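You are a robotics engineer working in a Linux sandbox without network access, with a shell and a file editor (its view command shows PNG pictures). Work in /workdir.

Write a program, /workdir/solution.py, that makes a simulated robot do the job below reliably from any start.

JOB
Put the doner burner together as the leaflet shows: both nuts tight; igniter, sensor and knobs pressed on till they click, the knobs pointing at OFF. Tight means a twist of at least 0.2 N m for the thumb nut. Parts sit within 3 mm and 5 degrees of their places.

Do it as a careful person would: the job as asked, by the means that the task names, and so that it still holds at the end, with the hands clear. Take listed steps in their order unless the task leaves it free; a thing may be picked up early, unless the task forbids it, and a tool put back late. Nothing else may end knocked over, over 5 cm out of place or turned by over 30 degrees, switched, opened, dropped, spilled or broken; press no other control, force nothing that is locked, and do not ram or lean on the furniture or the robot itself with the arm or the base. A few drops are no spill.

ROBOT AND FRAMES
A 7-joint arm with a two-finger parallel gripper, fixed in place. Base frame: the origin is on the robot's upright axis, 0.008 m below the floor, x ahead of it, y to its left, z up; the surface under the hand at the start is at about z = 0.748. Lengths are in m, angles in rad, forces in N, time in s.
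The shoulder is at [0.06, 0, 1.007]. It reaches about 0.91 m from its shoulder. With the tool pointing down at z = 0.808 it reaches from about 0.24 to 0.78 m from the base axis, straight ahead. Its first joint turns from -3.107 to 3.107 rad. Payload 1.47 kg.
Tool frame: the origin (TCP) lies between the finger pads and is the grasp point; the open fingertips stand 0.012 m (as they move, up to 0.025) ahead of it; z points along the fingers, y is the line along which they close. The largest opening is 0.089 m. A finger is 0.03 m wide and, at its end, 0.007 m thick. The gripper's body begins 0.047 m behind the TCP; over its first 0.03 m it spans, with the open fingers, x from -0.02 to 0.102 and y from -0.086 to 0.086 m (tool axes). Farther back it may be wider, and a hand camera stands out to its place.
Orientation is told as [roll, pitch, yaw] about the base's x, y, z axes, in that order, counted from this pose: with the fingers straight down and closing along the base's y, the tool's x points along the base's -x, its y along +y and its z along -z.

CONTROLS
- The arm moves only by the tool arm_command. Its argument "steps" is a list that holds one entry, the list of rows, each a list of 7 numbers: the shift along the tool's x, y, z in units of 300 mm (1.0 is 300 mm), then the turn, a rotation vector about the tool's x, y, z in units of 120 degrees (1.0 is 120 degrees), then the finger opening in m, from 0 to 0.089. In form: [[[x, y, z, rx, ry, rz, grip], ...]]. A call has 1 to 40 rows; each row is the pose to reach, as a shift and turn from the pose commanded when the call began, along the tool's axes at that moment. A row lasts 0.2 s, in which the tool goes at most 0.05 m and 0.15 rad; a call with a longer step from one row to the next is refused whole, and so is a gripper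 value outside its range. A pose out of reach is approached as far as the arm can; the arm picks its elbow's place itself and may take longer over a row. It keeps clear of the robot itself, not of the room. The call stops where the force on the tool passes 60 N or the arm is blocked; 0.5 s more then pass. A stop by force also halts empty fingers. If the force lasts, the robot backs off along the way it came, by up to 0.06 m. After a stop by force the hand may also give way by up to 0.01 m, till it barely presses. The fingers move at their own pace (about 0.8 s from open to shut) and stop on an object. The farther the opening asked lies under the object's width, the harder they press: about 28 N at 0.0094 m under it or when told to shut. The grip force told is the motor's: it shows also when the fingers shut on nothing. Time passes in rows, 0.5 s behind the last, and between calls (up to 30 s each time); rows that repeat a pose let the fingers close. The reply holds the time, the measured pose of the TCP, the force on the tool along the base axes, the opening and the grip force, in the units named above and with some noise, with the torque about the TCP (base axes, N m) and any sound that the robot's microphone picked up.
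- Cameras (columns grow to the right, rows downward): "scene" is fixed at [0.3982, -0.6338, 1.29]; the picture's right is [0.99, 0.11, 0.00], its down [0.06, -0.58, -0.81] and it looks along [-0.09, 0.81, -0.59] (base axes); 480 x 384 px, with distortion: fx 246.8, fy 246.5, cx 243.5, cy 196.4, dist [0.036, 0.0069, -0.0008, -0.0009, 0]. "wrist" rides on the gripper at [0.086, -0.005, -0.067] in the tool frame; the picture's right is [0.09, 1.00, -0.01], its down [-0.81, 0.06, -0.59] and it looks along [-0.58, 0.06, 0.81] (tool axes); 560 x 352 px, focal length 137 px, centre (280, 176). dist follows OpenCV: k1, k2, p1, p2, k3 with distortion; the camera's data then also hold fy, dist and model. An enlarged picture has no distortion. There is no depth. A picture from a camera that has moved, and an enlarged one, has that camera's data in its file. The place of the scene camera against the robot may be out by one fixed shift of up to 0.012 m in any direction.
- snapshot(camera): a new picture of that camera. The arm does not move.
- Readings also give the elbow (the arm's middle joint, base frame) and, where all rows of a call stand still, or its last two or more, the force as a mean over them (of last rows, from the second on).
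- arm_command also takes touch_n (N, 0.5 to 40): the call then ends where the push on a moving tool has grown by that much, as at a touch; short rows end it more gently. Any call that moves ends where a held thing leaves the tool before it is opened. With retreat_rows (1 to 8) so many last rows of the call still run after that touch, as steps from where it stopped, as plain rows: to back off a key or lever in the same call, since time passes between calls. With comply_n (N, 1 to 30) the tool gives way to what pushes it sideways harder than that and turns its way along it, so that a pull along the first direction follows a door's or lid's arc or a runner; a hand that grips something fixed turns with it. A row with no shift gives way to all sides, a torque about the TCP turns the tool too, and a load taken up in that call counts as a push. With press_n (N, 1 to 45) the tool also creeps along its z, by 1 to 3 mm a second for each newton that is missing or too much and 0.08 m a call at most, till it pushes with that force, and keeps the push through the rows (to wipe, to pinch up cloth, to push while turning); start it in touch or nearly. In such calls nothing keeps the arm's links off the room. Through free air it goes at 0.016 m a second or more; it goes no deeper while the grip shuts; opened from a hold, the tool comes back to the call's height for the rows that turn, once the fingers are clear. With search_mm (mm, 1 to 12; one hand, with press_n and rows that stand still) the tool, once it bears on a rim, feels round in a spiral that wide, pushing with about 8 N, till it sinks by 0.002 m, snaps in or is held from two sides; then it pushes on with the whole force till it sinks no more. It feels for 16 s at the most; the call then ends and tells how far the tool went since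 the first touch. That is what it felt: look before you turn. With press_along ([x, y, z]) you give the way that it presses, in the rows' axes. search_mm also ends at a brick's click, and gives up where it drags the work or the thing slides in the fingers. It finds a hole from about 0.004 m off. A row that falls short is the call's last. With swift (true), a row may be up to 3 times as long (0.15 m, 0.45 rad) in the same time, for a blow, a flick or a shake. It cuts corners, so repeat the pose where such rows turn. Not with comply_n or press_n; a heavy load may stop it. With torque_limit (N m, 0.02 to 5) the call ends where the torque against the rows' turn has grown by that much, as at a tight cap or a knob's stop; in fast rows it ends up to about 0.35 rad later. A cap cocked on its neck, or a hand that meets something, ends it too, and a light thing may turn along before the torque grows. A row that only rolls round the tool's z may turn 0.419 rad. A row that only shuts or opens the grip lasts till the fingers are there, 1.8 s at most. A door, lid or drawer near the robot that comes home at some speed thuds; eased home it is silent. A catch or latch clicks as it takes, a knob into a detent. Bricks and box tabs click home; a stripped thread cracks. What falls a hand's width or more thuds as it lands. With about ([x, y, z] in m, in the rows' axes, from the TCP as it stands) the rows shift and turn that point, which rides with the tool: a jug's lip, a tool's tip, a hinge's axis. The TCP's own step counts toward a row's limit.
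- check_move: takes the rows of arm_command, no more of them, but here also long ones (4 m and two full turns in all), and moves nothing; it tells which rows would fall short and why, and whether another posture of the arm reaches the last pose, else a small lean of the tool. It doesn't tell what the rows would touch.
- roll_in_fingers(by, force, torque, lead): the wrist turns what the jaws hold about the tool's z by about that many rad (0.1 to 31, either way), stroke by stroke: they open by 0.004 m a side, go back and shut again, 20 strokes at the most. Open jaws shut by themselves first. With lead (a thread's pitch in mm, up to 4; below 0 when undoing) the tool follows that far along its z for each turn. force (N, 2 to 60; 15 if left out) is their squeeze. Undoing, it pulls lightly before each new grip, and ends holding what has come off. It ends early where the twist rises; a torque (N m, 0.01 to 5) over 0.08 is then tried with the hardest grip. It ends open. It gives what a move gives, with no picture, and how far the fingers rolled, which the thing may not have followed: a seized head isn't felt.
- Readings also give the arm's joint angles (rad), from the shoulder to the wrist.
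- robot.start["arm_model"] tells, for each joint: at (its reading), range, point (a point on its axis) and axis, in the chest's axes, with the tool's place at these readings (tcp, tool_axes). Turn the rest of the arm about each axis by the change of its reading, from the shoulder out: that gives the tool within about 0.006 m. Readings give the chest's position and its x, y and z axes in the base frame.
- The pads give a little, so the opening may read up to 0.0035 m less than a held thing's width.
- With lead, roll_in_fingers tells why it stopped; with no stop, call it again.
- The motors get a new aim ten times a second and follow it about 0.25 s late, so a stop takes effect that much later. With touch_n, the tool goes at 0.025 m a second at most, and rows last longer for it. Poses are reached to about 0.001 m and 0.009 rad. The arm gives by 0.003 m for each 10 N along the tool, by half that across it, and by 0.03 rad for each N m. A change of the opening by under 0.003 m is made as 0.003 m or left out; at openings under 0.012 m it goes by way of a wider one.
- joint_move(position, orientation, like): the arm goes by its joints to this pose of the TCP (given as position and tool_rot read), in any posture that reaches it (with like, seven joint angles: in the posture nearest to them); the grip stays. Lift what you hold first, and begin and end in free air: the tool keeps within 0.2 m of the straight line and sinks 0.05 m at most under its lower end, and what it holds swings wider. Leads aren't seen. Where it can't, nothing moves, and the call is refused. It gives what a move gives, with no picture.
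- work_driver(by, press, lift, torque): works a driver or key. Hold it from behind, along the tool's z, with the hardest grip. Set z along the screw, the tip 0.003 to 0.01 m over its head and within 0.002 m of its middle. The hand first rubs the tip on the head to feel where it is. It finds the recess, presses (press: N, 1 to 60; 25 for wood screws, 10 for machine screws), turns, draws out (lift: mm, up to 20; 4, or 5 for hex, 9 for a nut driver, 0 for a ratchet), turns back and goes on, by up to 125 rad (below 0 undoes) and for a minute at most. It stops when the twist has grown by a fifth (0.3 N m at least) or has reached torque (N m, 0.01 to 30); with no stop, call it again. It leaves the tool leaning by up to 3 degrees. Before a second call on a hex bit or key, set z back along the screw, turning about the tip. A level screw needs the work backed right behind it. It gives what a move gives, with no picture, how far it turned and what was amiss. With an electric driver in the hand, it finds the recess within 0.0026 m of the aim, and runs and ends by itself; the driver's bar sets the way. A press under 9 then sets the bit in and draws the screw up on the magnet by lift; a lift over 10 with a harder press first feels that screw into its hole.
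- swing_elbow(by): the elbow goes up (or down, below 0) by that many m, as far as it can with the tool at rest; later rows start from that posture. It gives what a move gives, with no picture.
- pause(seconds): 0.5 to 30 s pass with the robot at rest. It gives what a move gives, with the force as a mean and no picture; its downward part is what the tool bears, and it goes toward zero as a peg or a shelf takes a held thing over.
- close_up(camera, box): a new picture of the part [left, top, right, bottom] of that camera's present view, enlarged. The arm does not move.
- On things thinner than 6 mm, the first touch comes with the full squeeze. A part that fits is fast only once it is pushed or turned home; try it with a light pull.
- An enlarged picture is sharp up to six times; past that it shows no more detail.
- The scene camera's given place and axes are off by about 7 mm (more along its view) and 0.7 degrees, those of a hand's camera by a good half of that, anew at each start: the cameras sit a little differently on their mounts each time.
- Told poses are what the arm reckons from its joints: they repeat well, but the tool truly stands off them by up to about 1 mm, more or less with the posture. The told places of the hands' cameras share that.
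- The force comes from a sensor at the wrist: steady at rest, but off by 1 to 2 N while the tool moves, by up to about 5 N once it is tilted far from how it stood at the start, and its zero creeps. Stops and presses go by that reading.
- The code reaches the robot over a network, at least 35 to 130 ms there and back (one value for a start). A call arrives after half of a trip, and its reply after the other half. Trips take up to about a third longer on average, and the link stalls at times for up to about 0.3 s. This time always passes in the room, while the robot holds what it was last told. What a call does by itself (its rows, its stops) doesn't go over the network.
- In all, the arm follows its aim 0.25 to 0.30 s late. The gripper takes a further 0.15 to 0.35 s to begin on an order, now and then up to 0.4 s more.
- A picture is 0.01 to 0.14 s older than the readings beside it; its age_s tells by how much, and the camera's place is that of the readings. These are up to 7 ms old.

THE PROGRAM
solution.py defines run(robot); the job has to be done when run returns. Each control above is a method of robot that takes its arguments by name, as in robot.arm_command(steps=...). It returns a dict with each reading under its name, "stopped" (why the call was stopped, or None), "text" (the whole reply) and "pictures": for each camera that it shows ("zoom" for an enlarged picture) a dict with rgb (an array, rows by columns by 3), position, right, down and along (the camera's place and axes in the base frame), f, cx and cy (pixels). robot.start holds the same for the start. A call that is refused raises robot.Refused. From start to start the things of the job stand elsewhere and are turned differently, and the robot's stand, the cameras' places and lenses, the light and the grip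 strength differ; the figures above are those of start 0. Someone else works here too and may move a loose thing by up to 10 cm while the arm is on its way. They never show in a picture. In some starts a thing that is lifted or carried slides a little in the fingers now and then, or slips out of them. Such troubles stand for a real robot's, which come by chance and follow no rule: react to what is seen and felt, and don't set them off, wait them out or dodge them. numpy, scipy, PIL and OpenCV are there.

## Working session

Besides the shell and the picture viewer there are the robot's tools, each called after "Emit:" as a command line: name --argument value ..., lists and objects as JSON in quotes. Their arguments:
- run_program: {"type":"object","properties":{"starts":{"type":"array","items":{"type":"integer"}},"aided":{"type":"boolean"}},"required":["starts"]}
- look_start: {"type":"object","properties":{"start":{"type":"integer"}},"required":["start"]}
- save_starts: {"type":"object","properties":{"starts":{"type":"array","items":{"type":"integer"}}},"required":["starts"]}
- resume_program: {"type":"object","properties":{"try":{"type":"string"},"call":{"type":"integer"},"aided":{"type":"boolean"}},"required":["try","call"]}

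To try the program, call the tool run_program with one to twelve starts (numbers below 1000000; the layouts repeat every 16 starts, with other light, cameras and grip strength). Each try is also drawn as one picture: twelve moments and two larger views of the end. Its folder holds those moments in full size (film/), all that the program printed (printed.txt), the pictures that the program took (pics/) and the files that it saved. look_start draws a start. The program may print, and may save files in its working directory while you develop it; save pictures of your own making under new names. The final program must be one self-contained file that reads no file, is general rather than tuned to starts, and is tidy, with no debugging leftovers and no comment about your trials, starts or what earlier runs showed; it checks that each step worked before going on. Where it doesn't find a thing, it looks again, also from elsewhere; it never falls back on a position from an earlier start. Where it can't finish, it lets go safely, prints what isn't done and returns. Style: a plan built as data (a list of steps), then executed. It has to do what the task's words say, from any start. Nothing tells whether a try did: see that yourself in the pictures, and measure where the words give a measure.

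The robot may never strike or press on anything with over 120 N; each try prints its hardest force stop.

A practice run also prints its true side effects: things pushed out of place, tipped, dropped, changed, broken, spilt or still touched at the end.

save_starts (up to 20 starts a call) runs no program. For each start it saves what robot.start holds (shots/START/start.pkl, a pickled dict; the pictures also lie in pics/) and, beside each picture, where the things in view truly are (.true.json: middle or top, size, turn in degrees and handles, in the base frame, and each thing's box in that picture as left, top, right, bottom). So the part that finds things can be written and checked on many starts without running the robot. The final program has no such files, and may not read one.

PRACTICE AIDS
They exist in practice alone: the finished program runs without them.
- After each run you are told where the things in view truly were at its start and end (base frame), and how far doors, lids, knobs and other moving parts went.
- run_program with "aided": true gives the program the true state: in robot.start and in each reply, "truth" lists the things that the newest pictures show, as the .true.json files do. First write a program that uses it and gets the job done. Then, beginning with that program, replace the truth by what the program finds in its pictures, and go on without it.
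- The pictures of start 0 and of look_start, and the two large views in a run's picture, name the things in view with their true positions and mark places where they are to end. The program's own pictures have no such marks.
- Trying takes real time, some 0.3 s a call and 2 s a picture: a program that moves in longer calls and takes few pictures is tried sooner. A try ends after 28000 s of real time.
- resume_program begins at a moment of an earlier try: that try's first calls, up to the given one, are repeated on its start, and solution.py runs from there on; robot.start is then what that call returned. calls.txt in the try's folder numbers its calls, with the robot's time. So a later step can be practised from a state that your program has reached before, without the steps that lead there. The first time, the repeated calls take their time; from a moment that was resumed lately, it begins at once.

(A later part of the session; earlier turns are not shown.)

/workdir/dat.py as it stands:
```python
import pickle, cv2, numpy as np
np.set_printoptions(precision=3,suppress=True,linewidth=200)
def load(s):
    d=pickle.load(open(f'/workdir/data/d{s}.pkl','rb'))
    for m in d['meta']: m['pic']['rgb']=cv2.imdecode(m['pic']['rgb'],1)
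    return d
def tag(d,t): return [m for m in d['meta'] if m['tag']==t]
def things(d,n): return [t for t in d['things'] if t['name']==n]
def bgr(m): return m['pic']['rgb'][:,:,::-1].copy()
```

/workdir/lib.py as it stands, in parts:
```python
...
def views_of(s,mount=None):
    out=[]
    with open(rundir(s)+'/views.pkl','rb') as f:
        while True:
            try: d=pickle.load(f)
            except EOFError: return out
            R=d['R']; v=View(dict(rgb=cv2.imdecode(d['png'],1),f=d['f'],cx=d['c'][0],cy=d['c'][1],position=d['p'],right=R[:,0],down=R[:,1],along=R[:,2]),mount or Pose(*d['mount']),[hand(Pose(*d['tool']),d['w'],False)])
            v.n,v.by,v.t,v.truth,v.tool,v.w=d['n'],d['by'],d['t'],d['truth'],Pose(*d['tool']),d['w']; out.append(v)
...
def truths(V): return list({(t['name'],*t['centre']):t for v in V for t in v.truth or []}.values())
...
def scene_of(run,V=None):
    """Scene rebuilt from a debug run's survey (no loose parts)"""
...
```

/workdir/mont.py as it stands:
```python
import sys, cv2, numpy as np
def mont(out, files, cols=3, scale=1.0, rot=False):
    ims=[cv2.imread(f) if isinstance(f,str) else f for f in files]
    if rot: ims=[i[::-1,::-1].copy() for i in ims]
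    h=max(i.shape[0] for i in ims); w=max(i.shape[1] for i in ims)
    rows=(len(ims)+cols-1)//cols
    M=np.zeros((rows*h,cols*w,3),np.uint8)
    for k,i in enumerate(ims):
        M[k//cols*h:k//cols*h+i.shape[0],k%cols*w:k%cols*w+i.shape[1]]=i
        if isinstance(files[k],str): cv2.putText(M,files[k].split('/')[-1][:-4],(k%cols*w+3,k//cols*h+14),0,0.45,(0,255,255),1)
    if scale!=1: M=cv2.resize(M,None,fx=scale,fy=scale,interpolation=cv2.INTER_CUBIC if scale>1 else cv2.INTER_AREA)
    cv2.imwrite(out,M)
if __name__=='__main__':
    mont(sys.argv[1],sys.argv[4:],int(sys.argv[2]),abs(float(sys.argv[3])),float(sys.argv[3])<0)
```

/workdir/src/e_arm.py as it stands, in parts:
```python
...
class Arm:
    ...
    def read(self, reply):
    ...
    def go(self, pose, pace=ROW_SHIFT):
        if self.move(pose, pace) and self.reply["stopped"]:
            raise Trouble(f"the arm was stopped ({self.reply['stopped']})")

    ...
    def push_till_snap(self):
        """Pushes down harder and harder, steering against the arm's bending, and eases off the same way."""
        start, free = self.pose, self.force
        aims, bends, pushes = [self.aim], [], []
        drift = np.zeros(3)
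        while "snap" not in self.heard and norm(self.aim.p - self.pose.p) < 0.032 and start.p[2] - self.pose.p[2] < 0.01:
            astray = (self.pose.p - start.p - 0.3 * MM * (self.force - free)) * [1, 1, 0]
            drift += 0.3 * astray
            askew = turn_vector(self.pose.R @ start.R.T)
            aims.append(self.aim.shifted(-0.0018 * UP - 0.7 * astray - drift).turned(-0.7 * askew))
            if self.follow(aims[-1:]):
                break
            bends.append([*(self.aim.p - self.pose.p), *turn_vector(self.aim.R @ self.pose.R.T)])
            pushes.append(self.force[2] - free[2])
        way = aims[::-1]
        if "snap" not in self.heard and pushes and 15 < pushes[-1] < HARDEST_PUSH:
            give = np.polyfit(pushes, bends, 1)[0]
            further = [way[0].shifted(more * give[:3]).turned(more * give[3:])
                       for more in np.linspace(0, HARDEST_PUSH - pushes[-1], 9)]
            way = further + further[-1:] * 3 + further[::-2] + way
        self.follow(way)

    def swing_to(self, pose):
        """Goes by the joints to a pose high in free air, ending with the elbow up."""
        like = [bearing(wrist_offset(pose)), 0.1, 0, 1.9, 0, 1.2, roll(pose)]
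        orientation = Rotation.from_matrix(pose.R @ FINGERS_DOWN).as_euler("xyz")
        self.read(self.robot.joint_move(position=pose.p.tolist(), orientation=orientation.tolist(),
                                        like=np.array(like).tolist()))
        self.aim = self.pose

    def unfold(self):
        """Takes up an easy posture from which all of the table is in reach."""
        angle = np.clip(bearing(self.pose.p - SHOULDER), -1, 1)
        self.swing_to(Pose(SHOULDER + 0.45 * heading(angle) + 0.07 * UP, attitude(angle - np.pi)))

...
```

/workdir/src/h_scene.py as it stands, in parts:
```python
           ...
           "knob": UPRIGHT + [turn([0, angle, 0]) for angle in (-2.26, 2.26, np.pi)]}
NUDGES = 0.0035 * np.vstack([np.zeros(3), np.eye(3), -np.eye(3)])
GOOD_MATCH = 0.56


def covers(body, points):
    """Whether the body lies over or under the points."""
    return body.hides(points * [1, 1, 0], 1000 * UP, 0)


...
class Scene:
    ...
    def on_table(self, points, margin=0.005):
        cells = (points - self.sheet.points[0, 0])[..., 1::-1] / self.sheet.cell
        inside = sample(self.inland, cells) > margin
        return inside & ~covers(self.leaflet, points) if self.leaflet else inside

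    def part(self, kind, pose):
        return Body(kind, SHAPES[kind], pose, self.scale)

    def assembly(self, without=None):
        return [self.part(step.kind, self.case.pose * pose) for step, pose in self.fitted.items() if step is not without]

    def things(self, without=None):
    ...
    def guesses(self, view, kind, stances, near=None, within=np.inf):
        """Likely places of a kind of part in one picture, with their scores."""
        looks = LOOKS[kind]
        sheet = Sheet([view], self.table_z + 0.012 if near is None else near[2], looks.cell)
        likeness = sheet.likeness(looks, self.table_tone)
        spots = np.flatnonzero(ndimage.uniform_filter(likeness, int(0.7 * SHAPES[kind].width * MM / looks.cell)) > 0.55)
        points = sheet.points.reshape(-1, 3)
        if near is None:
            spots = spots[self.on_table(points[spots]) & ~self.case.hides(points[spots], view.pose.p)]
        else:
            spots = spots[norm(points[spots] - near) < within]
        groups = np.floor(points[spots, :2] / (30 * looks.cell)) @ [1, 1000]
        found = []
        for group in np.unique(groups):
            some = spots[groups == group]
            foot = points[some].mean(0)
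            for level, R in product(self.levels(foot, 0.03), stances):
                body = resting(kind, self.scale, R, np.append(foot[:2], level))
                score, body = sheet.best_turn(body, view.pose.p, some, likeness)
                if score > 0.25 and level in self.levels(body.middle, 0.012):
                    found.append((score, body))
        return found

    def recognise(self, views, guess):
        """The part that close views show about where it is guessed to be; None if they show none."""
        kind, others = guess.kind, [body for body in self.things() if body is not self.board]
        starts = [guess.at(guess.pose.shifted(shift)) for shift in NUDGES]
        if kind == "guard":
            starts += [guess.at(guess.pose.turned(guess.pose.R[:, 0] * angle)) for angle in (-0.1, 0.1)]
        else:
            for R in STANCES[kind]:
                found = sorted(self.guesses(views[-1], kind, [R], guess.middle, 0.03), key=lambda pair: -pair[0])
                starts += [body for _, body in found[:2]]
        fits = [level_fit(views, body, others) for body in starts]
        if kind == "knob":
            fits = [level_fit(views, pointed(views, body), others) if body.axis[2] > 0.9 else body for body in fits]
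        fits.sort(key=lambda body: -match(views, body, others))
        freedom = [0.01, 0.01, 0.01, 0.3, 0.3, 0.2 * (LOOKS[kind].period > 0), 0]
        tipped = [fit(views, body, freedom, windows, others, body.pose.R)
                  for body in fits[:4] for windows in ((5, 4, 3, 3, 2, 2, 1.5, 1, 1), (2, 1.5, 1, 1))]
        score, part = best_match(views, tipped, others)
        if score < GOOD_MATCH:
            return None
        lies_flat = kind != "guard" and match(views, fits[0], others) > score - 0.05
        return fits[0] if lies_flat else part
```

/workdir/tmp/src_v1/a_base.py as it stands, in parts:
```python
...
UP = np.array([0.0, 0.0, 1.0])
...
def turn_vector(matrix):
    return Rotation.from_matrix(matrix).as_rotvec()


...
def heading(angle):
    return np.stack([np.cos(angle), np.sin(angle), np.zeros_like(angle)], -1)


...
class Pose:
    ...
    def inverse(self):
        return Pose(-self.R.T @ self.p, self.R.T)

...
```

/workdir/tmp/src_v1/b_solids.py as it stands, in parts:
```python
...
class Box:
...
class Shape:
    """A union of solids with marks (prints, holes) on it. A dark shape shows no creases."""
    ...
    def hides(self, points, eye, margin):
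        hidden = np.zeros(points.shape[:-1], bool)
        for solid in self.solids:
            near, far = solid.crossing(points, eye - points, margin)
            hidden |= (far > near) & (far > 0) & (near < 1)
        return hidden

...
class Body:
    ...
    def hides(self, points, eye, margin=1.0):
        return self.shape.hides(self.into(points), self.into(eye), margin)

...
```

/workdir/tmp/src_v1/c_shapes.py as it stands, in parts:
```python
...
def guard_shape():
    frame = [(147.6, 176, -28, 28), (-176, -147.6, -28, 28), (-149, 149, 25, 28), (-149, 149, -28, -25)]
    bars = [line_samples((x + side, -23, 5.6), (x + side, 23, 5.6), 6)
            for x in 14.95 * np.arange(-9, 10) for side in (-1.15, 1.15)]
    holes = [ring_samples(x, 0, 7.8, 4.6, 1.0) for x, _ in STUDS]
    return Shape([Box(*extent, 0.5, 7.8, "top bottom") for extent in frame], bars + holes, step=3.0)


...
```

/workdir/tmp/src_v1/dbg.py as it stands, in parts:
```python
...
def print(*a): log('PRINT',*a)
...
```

```bash
cd /workdir && sed 's/  */ /g' runs/018_start4/log.txt | cut -c1-170 | head -24; ls runs/018_start4; grep -n -B3 -A12 "click" runs/016_start0/log.txt | sed 's/  */ /g' | cut -c1-180 | head -24
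```

```text
 t457.1 __init__<_run [0.669 0.0847 0.8533] y-3.10 l0.00 q3 0.03 q7 0.11 F [0.5 0.4 0.7] T [-0.06 0.08 0. ] w7.4 0
 t457.9 go<_run [0.6691 0.0849 0.8564] y-3.10 l0.00 q3 0.03 q7 0.11 F [ 0.4 -0.4 1. ] T [ 0.04 0.06 -0.01] w7.4 0
 t459.3 grip<_run [0.6691 0.0848 0.8564] y-3.10 l0.00 q3 0.03 q7 0.11 F [ 0.4 -0.2 0.9] T [ 0.03 0.06 -0.01] w4.7 26
 t460.9 grip<_run [0.6691 0.0848 0.8563] y-3.10 l0.00 q3 0.03 q7 0.11 F [ 0.4 -0.3 0.9] T [ 0.02 0.07 -0.01] w12.1 0
 t462.4 grip<_run [0.6691 0.0848 0.8563] y-3.10 l0.00 q3 0.03 q7 0.11 F [ 0.5 -0.3 0.8] T [ 0.02 0.08 -0.01] w5.9 0
 t463.2 push_till_snap<_run [0.6692 0.0846 0.8544] y-3.10 l0.00 q3 0.03 q7 0.11 F [-0.1 0. 0.5] T [-0.02 0. 0. ] w5.9 0
 t464.0 push_till_snap<_run [0.6693 0.0845 0.8533] y-3.10 l0.00 q3 0.03 q7 0.11 F [0.3 0.1 0.7] T [-0.02 0.04 0. ] w5.9 0
 t464.8 push_till_snap<_run [0.6688 0.0853 0.8528] y-3.10 l0.00 q3 0.03 q7 0.11 F [ 0.4 -0.4 3.2] T [-0.04 0.07 0. ] w5.9 0
 t465.6 push_till_snap<_run [0.6695 0.0851 0.8527] y-3.10 l0.00 q3 0.03 q7 0.11 F [ 0. -0.6 4.8] T [-0.04 0.06 0. ] w5.9 0
 t466.4 push_till_snap<_run [0.6695 0.085 0.8525] y-3.10 l0.00 q3 0.03 q7 0.11 F [-0.1 -0.6 7.3] T [-0.07 0.06 -0.01] w5.9 0
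 t467.4 push_till_snap<_run [0.6692 0.0845 0.8522] y-3.10 l0.00 q3 0.03 q7 0.11 F [ 0.6 -0.4 9.3] T [-0.07 0.08 0. ] w5.9 0
 t468.3 push_till_snap<_run [0.669 0.0846 0.8522] y-3.10 l0.00 q3 0.03 q7 0.11 F [ 0.4 -0.5 10.4] T [-0.08 0.07 0. ] w5.9 0
 t469.1 push_till_snap<_run [0.6695 0.0845 0.852 ] y-3.10 l0.00 q3 0.03 q7 0.11 F [ 0.4 -0.9 12.9] T [-0.06 0.12 0. ] w5.9 0
 t469.9 push_till_snap<_run [0.6694 0.0846 0.852 ] y-3.10 l0.01 q3 0.03 q7 0.11 F [ 0.5 -0.9 14.6] T [-0.06 0.08 0. ] w5.9 0
 t470.7 push_till_snap<_run [0.6695 0.0846 0.8519] y-3.09 l0.00 q3 0.03 q7 0.10 F [ 0.4 -1.1 16.3] T [-0.05 0.1 0. ] w6.2 0
 t471.6 push_till_snap<_run [0.6691 0.0846 0.8519] y-3.10 l0.01 q3 0.03 q7 0.11 F [ 0.5 -1.2 18.8] T [-0.07 0.09 0. ] w6.2 1
 t472.4 push_till_snap<_run [0.6694 0.0847 0.8518] y-3.10 l0.00 q3 0.03 q7 0.10 F [ 0.8 -1.4 21.4] T [-0.05 0.14 -0.01] w6.2 1
 t473.9 push_till_snap<_run [0.6685 0.0841 0.8511] y-3.10 l0.01 q3 0.03 q7 0.10 F [ 0.3 -0.7 22.4] T [-0.11 -0.03 0. ] w5.1 26 heard: snap
 t477.3 push_till_snap<_run [0.6686 0.0841 0.8513] y-3.10 l0.00 q3 0.03 q7 0.10 F [ 1.4 -1.7 -9.1] T [-0.12 0.06 0.01] w4.7 27
 t478.1 push_till_snap<_run [0.6687 0.0841 0.8513] y-3.10 l0.00 q3 0.03 q7 0.10 F [-0.9 -2.2 -9.2] T [-0.13 0.16 0.02] w4.7 26
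 t478.9 push_till_snap<_run [0.6686 0.0841 0.8513] y-3.10 l0.00 q3 0.03 q7 0.10 F [-0.6 -1.3 -6.2] T [-0.11 0.19 0. ] w4.7 26
 t479.7 push_till_snap<_run [0.6685 0.0841 0.8513] y-3.10 l0.00 q3 0.03 q7 0.10 F [ 0.4 -2. -1.9] T [-0.13 0.13 0.01] w4.7 27
 t480.6 push_till_snap<_run [0.6684 0.084 0.8513] y-3.10 l0.01 q3 0.03 q7 0.10 F [ 2.6 -1.5 2.1] T [-0.1 0.08 0.01] w4.7 26
 t481.4 push_till_snap<_run [0.6685 0.0841 0.8513] y-3.10 l0.00 q3 0.03 q7 0.10 F [ 1.7 -1.6 3.6] T [-0.09 -0.03 0. ] w4.7 26
calls.txt
film
film.png
log.txt
printed.txt
solution.py
253- match sight_case v[78] 0.78 case[0.6444 0.0722 0.79 ] yaw-98 tilt0 TRUE d[-0.4 0.8 0. ] yaw-98 tilt0
254- t366.1 go<settle [0.6446 0.1518 0.8754] y-3.01 l0.00 q3 -0.20 q7 0.05 F [0.3 0.1 0.1] T [-0.03 0.04 0. ] w18.0 0
255- t367.9 lower<reach_in [0.6446 0.152 0.8555] y-3.01 l0.00 q3 -0.19 q7 0.05 F [ 0.3 -0.1 0.4] T [0. 0.03 0. ] w18.0 0
256: t369.6 grip<click [0.6446 0.152 0.8555] y-3.01 l0.00 q3 -0.19 q7 0.05 F [ 0.3 -0.1 0.3] T [0. 0.04 0. ] w8.0 0
257: t372.7 press<click [0.6467 0.1515 0.852 ] y-3.01 l0.02 q3 -0.19 q7 0.05 F [-1. -1. 14.1] T [0.01 0.06 0. ] w2.8 6 heard: snap
258- t375.3 press<ease [0.6463 0.1514 0.8523] y-3.02 l0.01 q3 -0.19 q7 0.05 F [2.7 0. 3.8] T [ 0.03 -0.01 -0.01] w2.8 5
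259: t376.7 grip<click [0.6463 0.1515 0.8512] y-3.02 l0.01 q3 -0.19 q7 0.05 F [ 0.3 -0.3 0.9] T [0.03 0. 0. ] w16.0 0
260: t378.0 go<click [0.6464 0.151 0.882 ] y-3.02 l0.01 q3 -0.19 q7 0.06 F [ 0.2 0. -0.2] T [0. 0.01 0. ] w16.0 0
261- t379.6 go<fly_over [0.6441 0.1467 0.9121] y2.59 l0.00 q3 -0.31 q7 0.69 F [0.2 0.2 0.1] T [-0.03 0.02 0. ] w16.0 0
262- t382.7 go<fly_over [0.6493 0.1499 0.9121] y-2.09 l0.00 q3 -0.02 q7 -0.81 F [ 0.1 -0.3 0. ] T [0.04 0.01 0. ] w16.0 0
263- match check v[79, 80] 0.90 igniter[0.6448 0.151 0.815 ] yaw-23 tilt0 TRUE d[ 0.2 -0. -0. ] yaw-177 tilt0
264-STEP sensor cpu56
265- t386.9 go<fly_over [ 0.6372 -0.2784 0.8763] y1.90 l0.01 q3 -0.52 q7 0.59 F [ 0.4 0. -0.1] T [0.01 0.04 0.01] w16.0 0
266- t390.1 go<fly_over [ 0.6442 -0.2799 0.8769] y-2.78 l0.00 q3 -0.25 q7 -0.90 F [ 0.5 -0.2 0.4] T [ 0.01 0.06 -0.01] w16.0 0
267- match inspect v[81, 82] 0.86 sensor[ 0.6407 -0.2767 0.7794] yaw0 tilt0 TRUE d[ 0.3 -0.3 0.6] yaw-18 tilt0
268- inspect sensor[ 0.6408 -0.2764 0.7793] yaw0 tilt0 -> sensor[ 0.6407 -0.2767 0.7793] yaw0 tilt0
269- PICK sensor[ 0.6407 -0.2767 0.7793] yaw0 tilt0 lean0 roll-0.7 play14
270- t392.4 go<fly_over [ 0.6457 -0.2753 0.8467] y-2.88 l0.01 q3 -0.25 q7 -0.81 F [0. 0. 0.] T [ 0. -0.02 -0.01] w24.8 0
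271- match pick v[83] 0.86 sensor[ 0.6408 -0.2763 0.7793] yaw0 tilt0 TRUE d[ 0.2 -0.7 0.7] yaw-18 tilt0
272- t393.4 go<settle [ 0.6461 -0.2758 0.8387] y-2.88 l0.01 q3 -0.25 q7 -0.81 F [ 0. -0.1 0.3] T [ 0. -0.01 -0.01] w24.8 0
--
293- match sight_case v[88] 0.75 case[0.6439 0.0718 0.79 ] yaw-98 tilt0 TRUE d[0.1 1.2 0. ] yaw-98 tilt0
294- t420.3 go<settle [0.6272 0.0197 0.8752] y-3.01 l0.00 q3 -0.18 q7 -0.15 F [-0.1 -0.1 -0.1] T [ 0.02 -0.02 -0.01] w18.0 0
295- t422.1 lower<reach_in [0.6268 0.0197 0.8549] y-3.01 l0.00 q3 -0.18 q7 -0.16 F [ 0.1 -0.2 0.2] T [0.02 0.01 0. ] w18.0 0
```

```bash
cd /workdir && python3 - <<'EOF'
import re
def sub(fn,old,new,cnt=1):
    t=open('src/'+fn).read(); assert t.count(old)>=1,(fn,old); open('src/'+fn,'w').write(t.replace(old,new,cnt))
sub('e_arm.py','''            pushes.append(self.force[2] - free[2])
''','''            pushes.append(self.force[2] - free[2])
            if max(pushes) < 2.5:
                del aims[:-1]
''')
sub('e_arm.py','''        self.read(self.robot.joint_move(position=pose.p.tolist(), orientation=orientation.tolist(),
                                        like=np.array(like).tolist()))
        self.aim = self.pose
''','''        try:
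            self.read(self.robot.joint_move(position=pose.p.tolist(), orientation=orientation.tolist(),
                                            like=np.array(like).tolist()))
            self.aim = self.pose
        except self.robot.Refused:
            self.go(pose)
''')
sub('e_arm.py','0.45 * heading(angle) + 0.07 * UP','0.45 * heading(angle) + 0.1 * UP')
sub('c_shapes.py','''    return Shape([Box(*extent, 0.5, 7.8, "top bottom") for extent in frame], bars + holes, step=3.0)''',
'''    solids = [Box(*extent, 0.5, 7.8, "top bottom") for extent in frame] + [Box(-149, 149, -26, 26, 3, 5.6, "")]
    return Shape(solids, bars + holes, step=3.0)''')
sub('h_scene.py','''NUDGES = 0.0035 * np.vstack([np.zeros(3), np.eye(3), -np.eye(3)])
GOOD_MATCH = 0.56
''','''NUDGES = 0.0035 * np.array([(0, 0, 0), (1, 0, 0), (-1, 0, 0), (0, 1, 0), (0, -1, 0), (0, 0, 1)])
GOOD_MATCH, FAIR_MATCH = 0.56, 0.42
''')
sub('h_scene.py','''def covers(body, points):
    """Whether the body lies over or under the points."""
    return body.hides(points * [1, 1, 0], 1000 * UP, 0)''','''def covers(body, points, margin=0.0):
    """Whether the body, grown by margin (mm), lies over or under the points."""
    return body.hides(points * [1, 1, 0], 1000 * UP, margin)''')
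sub('h_scene.py','''        if near is None:
            spots = spots[self.on_table(points[spots]) & ~self.case.hides(points[spots], view.pose.p)]
''','''        spots = spots[self.on_table(points[spots])]
        if near is None:
            spots = spots[~self.case.hides(points[spots], view.pose.p)]
''')
sub('h_scene.py','def recognise(self, views, guess):','def recognise(self, views, guess, least=GOOD_MATCH):')
sub('h_scene.py','if score < GOOD_MATCH:','if score < least:')
sub('h_scene.py','''    def assembly(self, without=None):
        return [self.part(step.kind, self.case.pose * pose) for step, pose in self.fitted.items() if step is not without]
''','''    def fitted_part(self, step):
        return self.part(step.kind, self.case.pose * self.fitted[step])

    def assembly(self, without=None):
        return [self.fitted_part(step) for step in self.fitted if step is not without]
''')
EOF
(python3 tmp/b6.py runs/016_start{0,1,2,3} > tmp/b6a.txt &
python3 tmp/b6.py runs/016_start{4,6,7,8} runs/015_start21 > tmp/b6b.txt; wait); cat tmp/b6a.txt tmp/b6b.txt
```

```text
016_start2 inspect [33, 34] sensor 0.79 [1.3 1.  2.4] dyaw0.0 tilt0.0 0
('guard', 'check') 2 mean [ 0.4  0.5 -0.4  0.2  0.2 71.7  1.8] sd [0.2 0.1 0.7 0.4 0.1] min score 68.0
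('guard', 'inspect') 14 mean [-0.3  0.6  0.2 -0.1  0.6 78.9  1.8] sd [0.4 0.6 0.7 0.6 0.2] min score 70.0
('igniter', 'check') 6 mean [-0.1  0.2 -0.3  0.   0.  86.2  1. ] sd [0.3 0.4 0.6 0.  0. ] min score 84.0
('igniter', 'inspect') 7 mean [ 0.1  0.5 -0.1  0.   0.1 71.8  0.8] sd [0.4 0.6 0.6 0.  0.2] min score 67.0
('knob', 'check') 8 mean [ 0.2  0.3  0.3  0.3  0.1 92.3  1.8] sd [0.4 0.4 0.3 0.3 0.1] min score 89.0
('knob', 'inspect') 6 mean [ 0.2  0.4  0.7  0.3 -0.1 91.3  1.8] sd [0.4 0.5 0.5 0.5 0.1] min score 89.0
('nut', 'check') 8 mean [ 0.   0.4 -0.   0.   0.2 83.4  1.3] sd [0.4 0.6 0.6 0.  0.4] min score 79.0
('nut', 'inspect') 4 mean [ 0.   0.3 -0.3  0.   0.  86.1  1. ] sd [0.4 0.6 0.3 0.  0. ] min score 84.0
('sensor', 'check') 6 mean [-0.   0.5  0.1  0.   0.  87.1  0.9] sd [0.2 0.5 0.3 0.  0. ] min score 84.0
('sensor', 'inspect') 7 mean [ 0.5  0.5  0.7  0.   0.  84.3  1.2] sd [0.7 0.6 1.  0.  0.1] min score 79.0
('spacer', 'check') 6 mean [-0.1  0.5 -0.1  0.   0.  91.9  0.9] sd [0.7 0.6 0.3 0.  0. ] min score 87.0
('spacer', 'inspect') 6 mean [ 0.2  0.5  0.   0.   0.  93.2  0.8] sd [0.5 0.4 0.4 0.  0.1] min score 92.0
('tile', 'check') 12 mean [-0.1  0.5 -0.2  0.2  0.5 86.6  0.7] sd [0.4 0.5 0.4 0.4 0.6] min score 81.0
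('tile', 'inspect') 25 mean [-0.1  0.3  0.3  0.2  0.1 84.8  0.7] sd [0.4 0.2 0.8 0.2 0.2] min score 78.0
016_start4 inspect [51, 52] tile 0.86 [0.8 0.8 2.8] dyaw-0.1 tilt0.0 0
016_start4 inspect [62, 63] tile 0.81 [ 0.  -0.2  2.8] dyaw-0.2 tilt0.0 0
016_start6 inspect [37, 38] tile 0.92 [ 1.5 -1.2  1.9] dyaw-0.5 tilt0.0 0
016_start6 check [87, 88] sensor 0.88 [ 1.3 -2.6  2.3] dyaw0.0 tilt0.1 0
016_start7 inspect [81, 82] tile 0.80 [0.8 1.3 3. ] dyaw0.1 tilt2.9 4
015_start21 check [104, 105] guard 0.73 [-1.2  0.4  0.7] dyaw-0.4 tilt8.1 0
('guard', 'check') 5 mean [ 0.1 -0.4  0.5  0.1  2.  72.8  1.8] sd [0.7 1.1 0.7 0.4 3.1] min score 71.0
('guard', 'inspect') 13 mean [ 0.7 -0.3  0.8 -0.   0.4 79.5  1.8] sd [0.5 0.4 0.8 0.3 0.2] min score 70.0
('igniter', 'check') 10 mean [ 0.2 -0.4 -0.   0.   0.  85.7  1. ] sd [0.5 0.8 0.4 0.  0. ] min score 80.0
('igniter', 'inspect') 10 mean [-0.1 -0.1 -0.2  0.   0.1 73.8  0.8] sd [0.5 0.8 0.6 0.  0.1] min score 68.0
('knob', 'check') 14 mean [ 0.1 -0.2  0.1 -0.1  0.1 88.8  1.6] sd [0.5 0.7 0.6 0.3 0.1] min score 86.0
('knob', 'inspect') 15 mean [ 0.2 -0.4  0.5 -0.   0.1 89.5  1.7] sd [0.5 0.7 0.7 0.2 0.1] min score 82.0
('nut', 'check') 16 mean [ 0.1 -0.3 -0.   0.   0.2 84.6  1.3] sd [0.5 0.8 0.5 0.  0.2] min score 82.0
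('nut', 'inspect') 9 mean [-0.2 -0.2  0.3  0.   0.3 85.2  1.1] sd [0.5 0.9 0.5 0.  0.4] min score 77.0
('sensor', 'check') 10 mean [ 0.1 -0.5  0.6  0.   0.1 85.1  0.8] sd [0.6 1.  0.8 0.  0.1] min score 81.0
('sensor', 'inspect') 10 mean [-0.  -0.6  0.7  0.   0.1 81.9  1.1] sd [0.4 0.7 1.  0.  0.1] min score 76.0
('spacer', 'check') 10 mean [ 0.  -0.4  0.4  0.   0.  90.8  0.8] sd [0.5 0.9 0.7 0.  0.1] min score 89.0
('spacer', 'inspect') 11 mean [ 0.  -0.3  0.3  0.   0.1 92.3  0.8] sd [0.5 0.9 0.6 0.  0.1] min score 88.0
('tile', 'check') 21 mean [ 0.3 -0.3  0.5 -0.2  0.3 85.1  0.7] sd [0.6 0.8 0.8 0.3 0.4] min score 75.0
('tile', 'inspect') 28 mean [ 0.3 -0.1  0.5 -0.   0.1 86.   0.7] sd [0.6 0.7 1.2 0.3 0.3] min score 73.0
```

```bash
cd /workdir && cat > tmp/b8.py <<'EOF'
import os; os.environ['OMP_NUM_THREADS']='1'; os.environ['OPENBLAS_NUM_THREADS']='1'
import sys; sys.path.insert(0,'/workdir')
from lib import *
np.set_printoptions(precision=1,suppress=True,linewidth=200)
for run in sys.argv[1:]:
    run=run.split('/')[-1]; V=views_of(run); scene=scene_of(run,V)
    T=[t for t in truths(V[:30]) if t['name']=='burner case'][0]
    m=V[-1].told.inverse()*V[-1].pose
    tl=[t for t in truths(V[:30]) if t['name']=='burner tile']
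    print(run,'table err %.1f'%(1000*(scene.table_z-T['foot_top_z'][0])),'scale %.3f %.3f'%(scene.scale,max(T['size'])/0.384),(scene.case.middle-T['centre'])*1000,'mount',m.p*1000,np.degrees(turn_vector(m.R))*10,[t['foot_top_z'] for t in tl][:1])
EOF
python3 tmp/b8.py runs/016_start* runs/015_start21
```

```text
016_start0 table err -0.3 scale 0.948 0.951 [ 0. -1. -0.] mount [-1.7 -2.3 -4.8] [-1.6  2.3 -1.7] [[0.748, 0.76]]
016_start1 table err -0.6 scale 0.935 0.938 [-0.  -2.3 -0.9] mount [-6.1 -1.5  0. ] [ 4.3  4.2 -2.2] [[0.737, 0.749]]
016_start2 table err -1.9 scale 1.069 1.065 [ 0.9 -1.9 -2.2] mount [ 5.2 -5.2  3.6] [-1.8 -2.5  8. ] [[0.738, 0.752]]
016_start3 table err 0.3 scale 1.006 1.005 [ 0.9 -1.7 -0.8] mount [-0.4 -0.8 -5.5] [-1.8  0.1  2.5] [[0.749, 0.762]]
016_start4 table err -2.0 scale 1.012 1.008 [-0.2 -0.9 -1.8] mount [0.8 0.9 4.2] [-0.3  1.5  0.7] [[0.743, 0.756]]
016_start6 table err -1.2 scale 1.047 1.044 [ 0.6  0.8 -1.5] mount [ 1.4  0.5 -1.8] [-4.8 -4.2  3.7] [[0.746, 0.759]]
016_start7 table err -1.1 scale 0.956 0.953 [ 0.2 -1.  -1.4] mount [-0.5  2.5 -0.5] [ 1.4  0.4 -4.5] [[0.748, 0.76]]
016_start8 table err -0.1 scale 0.967 0.964 [ 0.8 -0.4 -0. ] mount [-0.6 -4.6  3.8] [-3.4 -0.6 -1. ] [[0.749, 0.762]]
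015_start21 table err -0.7 scale 0.972 0.969 [ 0.6 -0.8 -1.3] mount [0.5 1.5 6.7] [-2.9 -1.3 -0.5] [[0.742, 0.755]]
```

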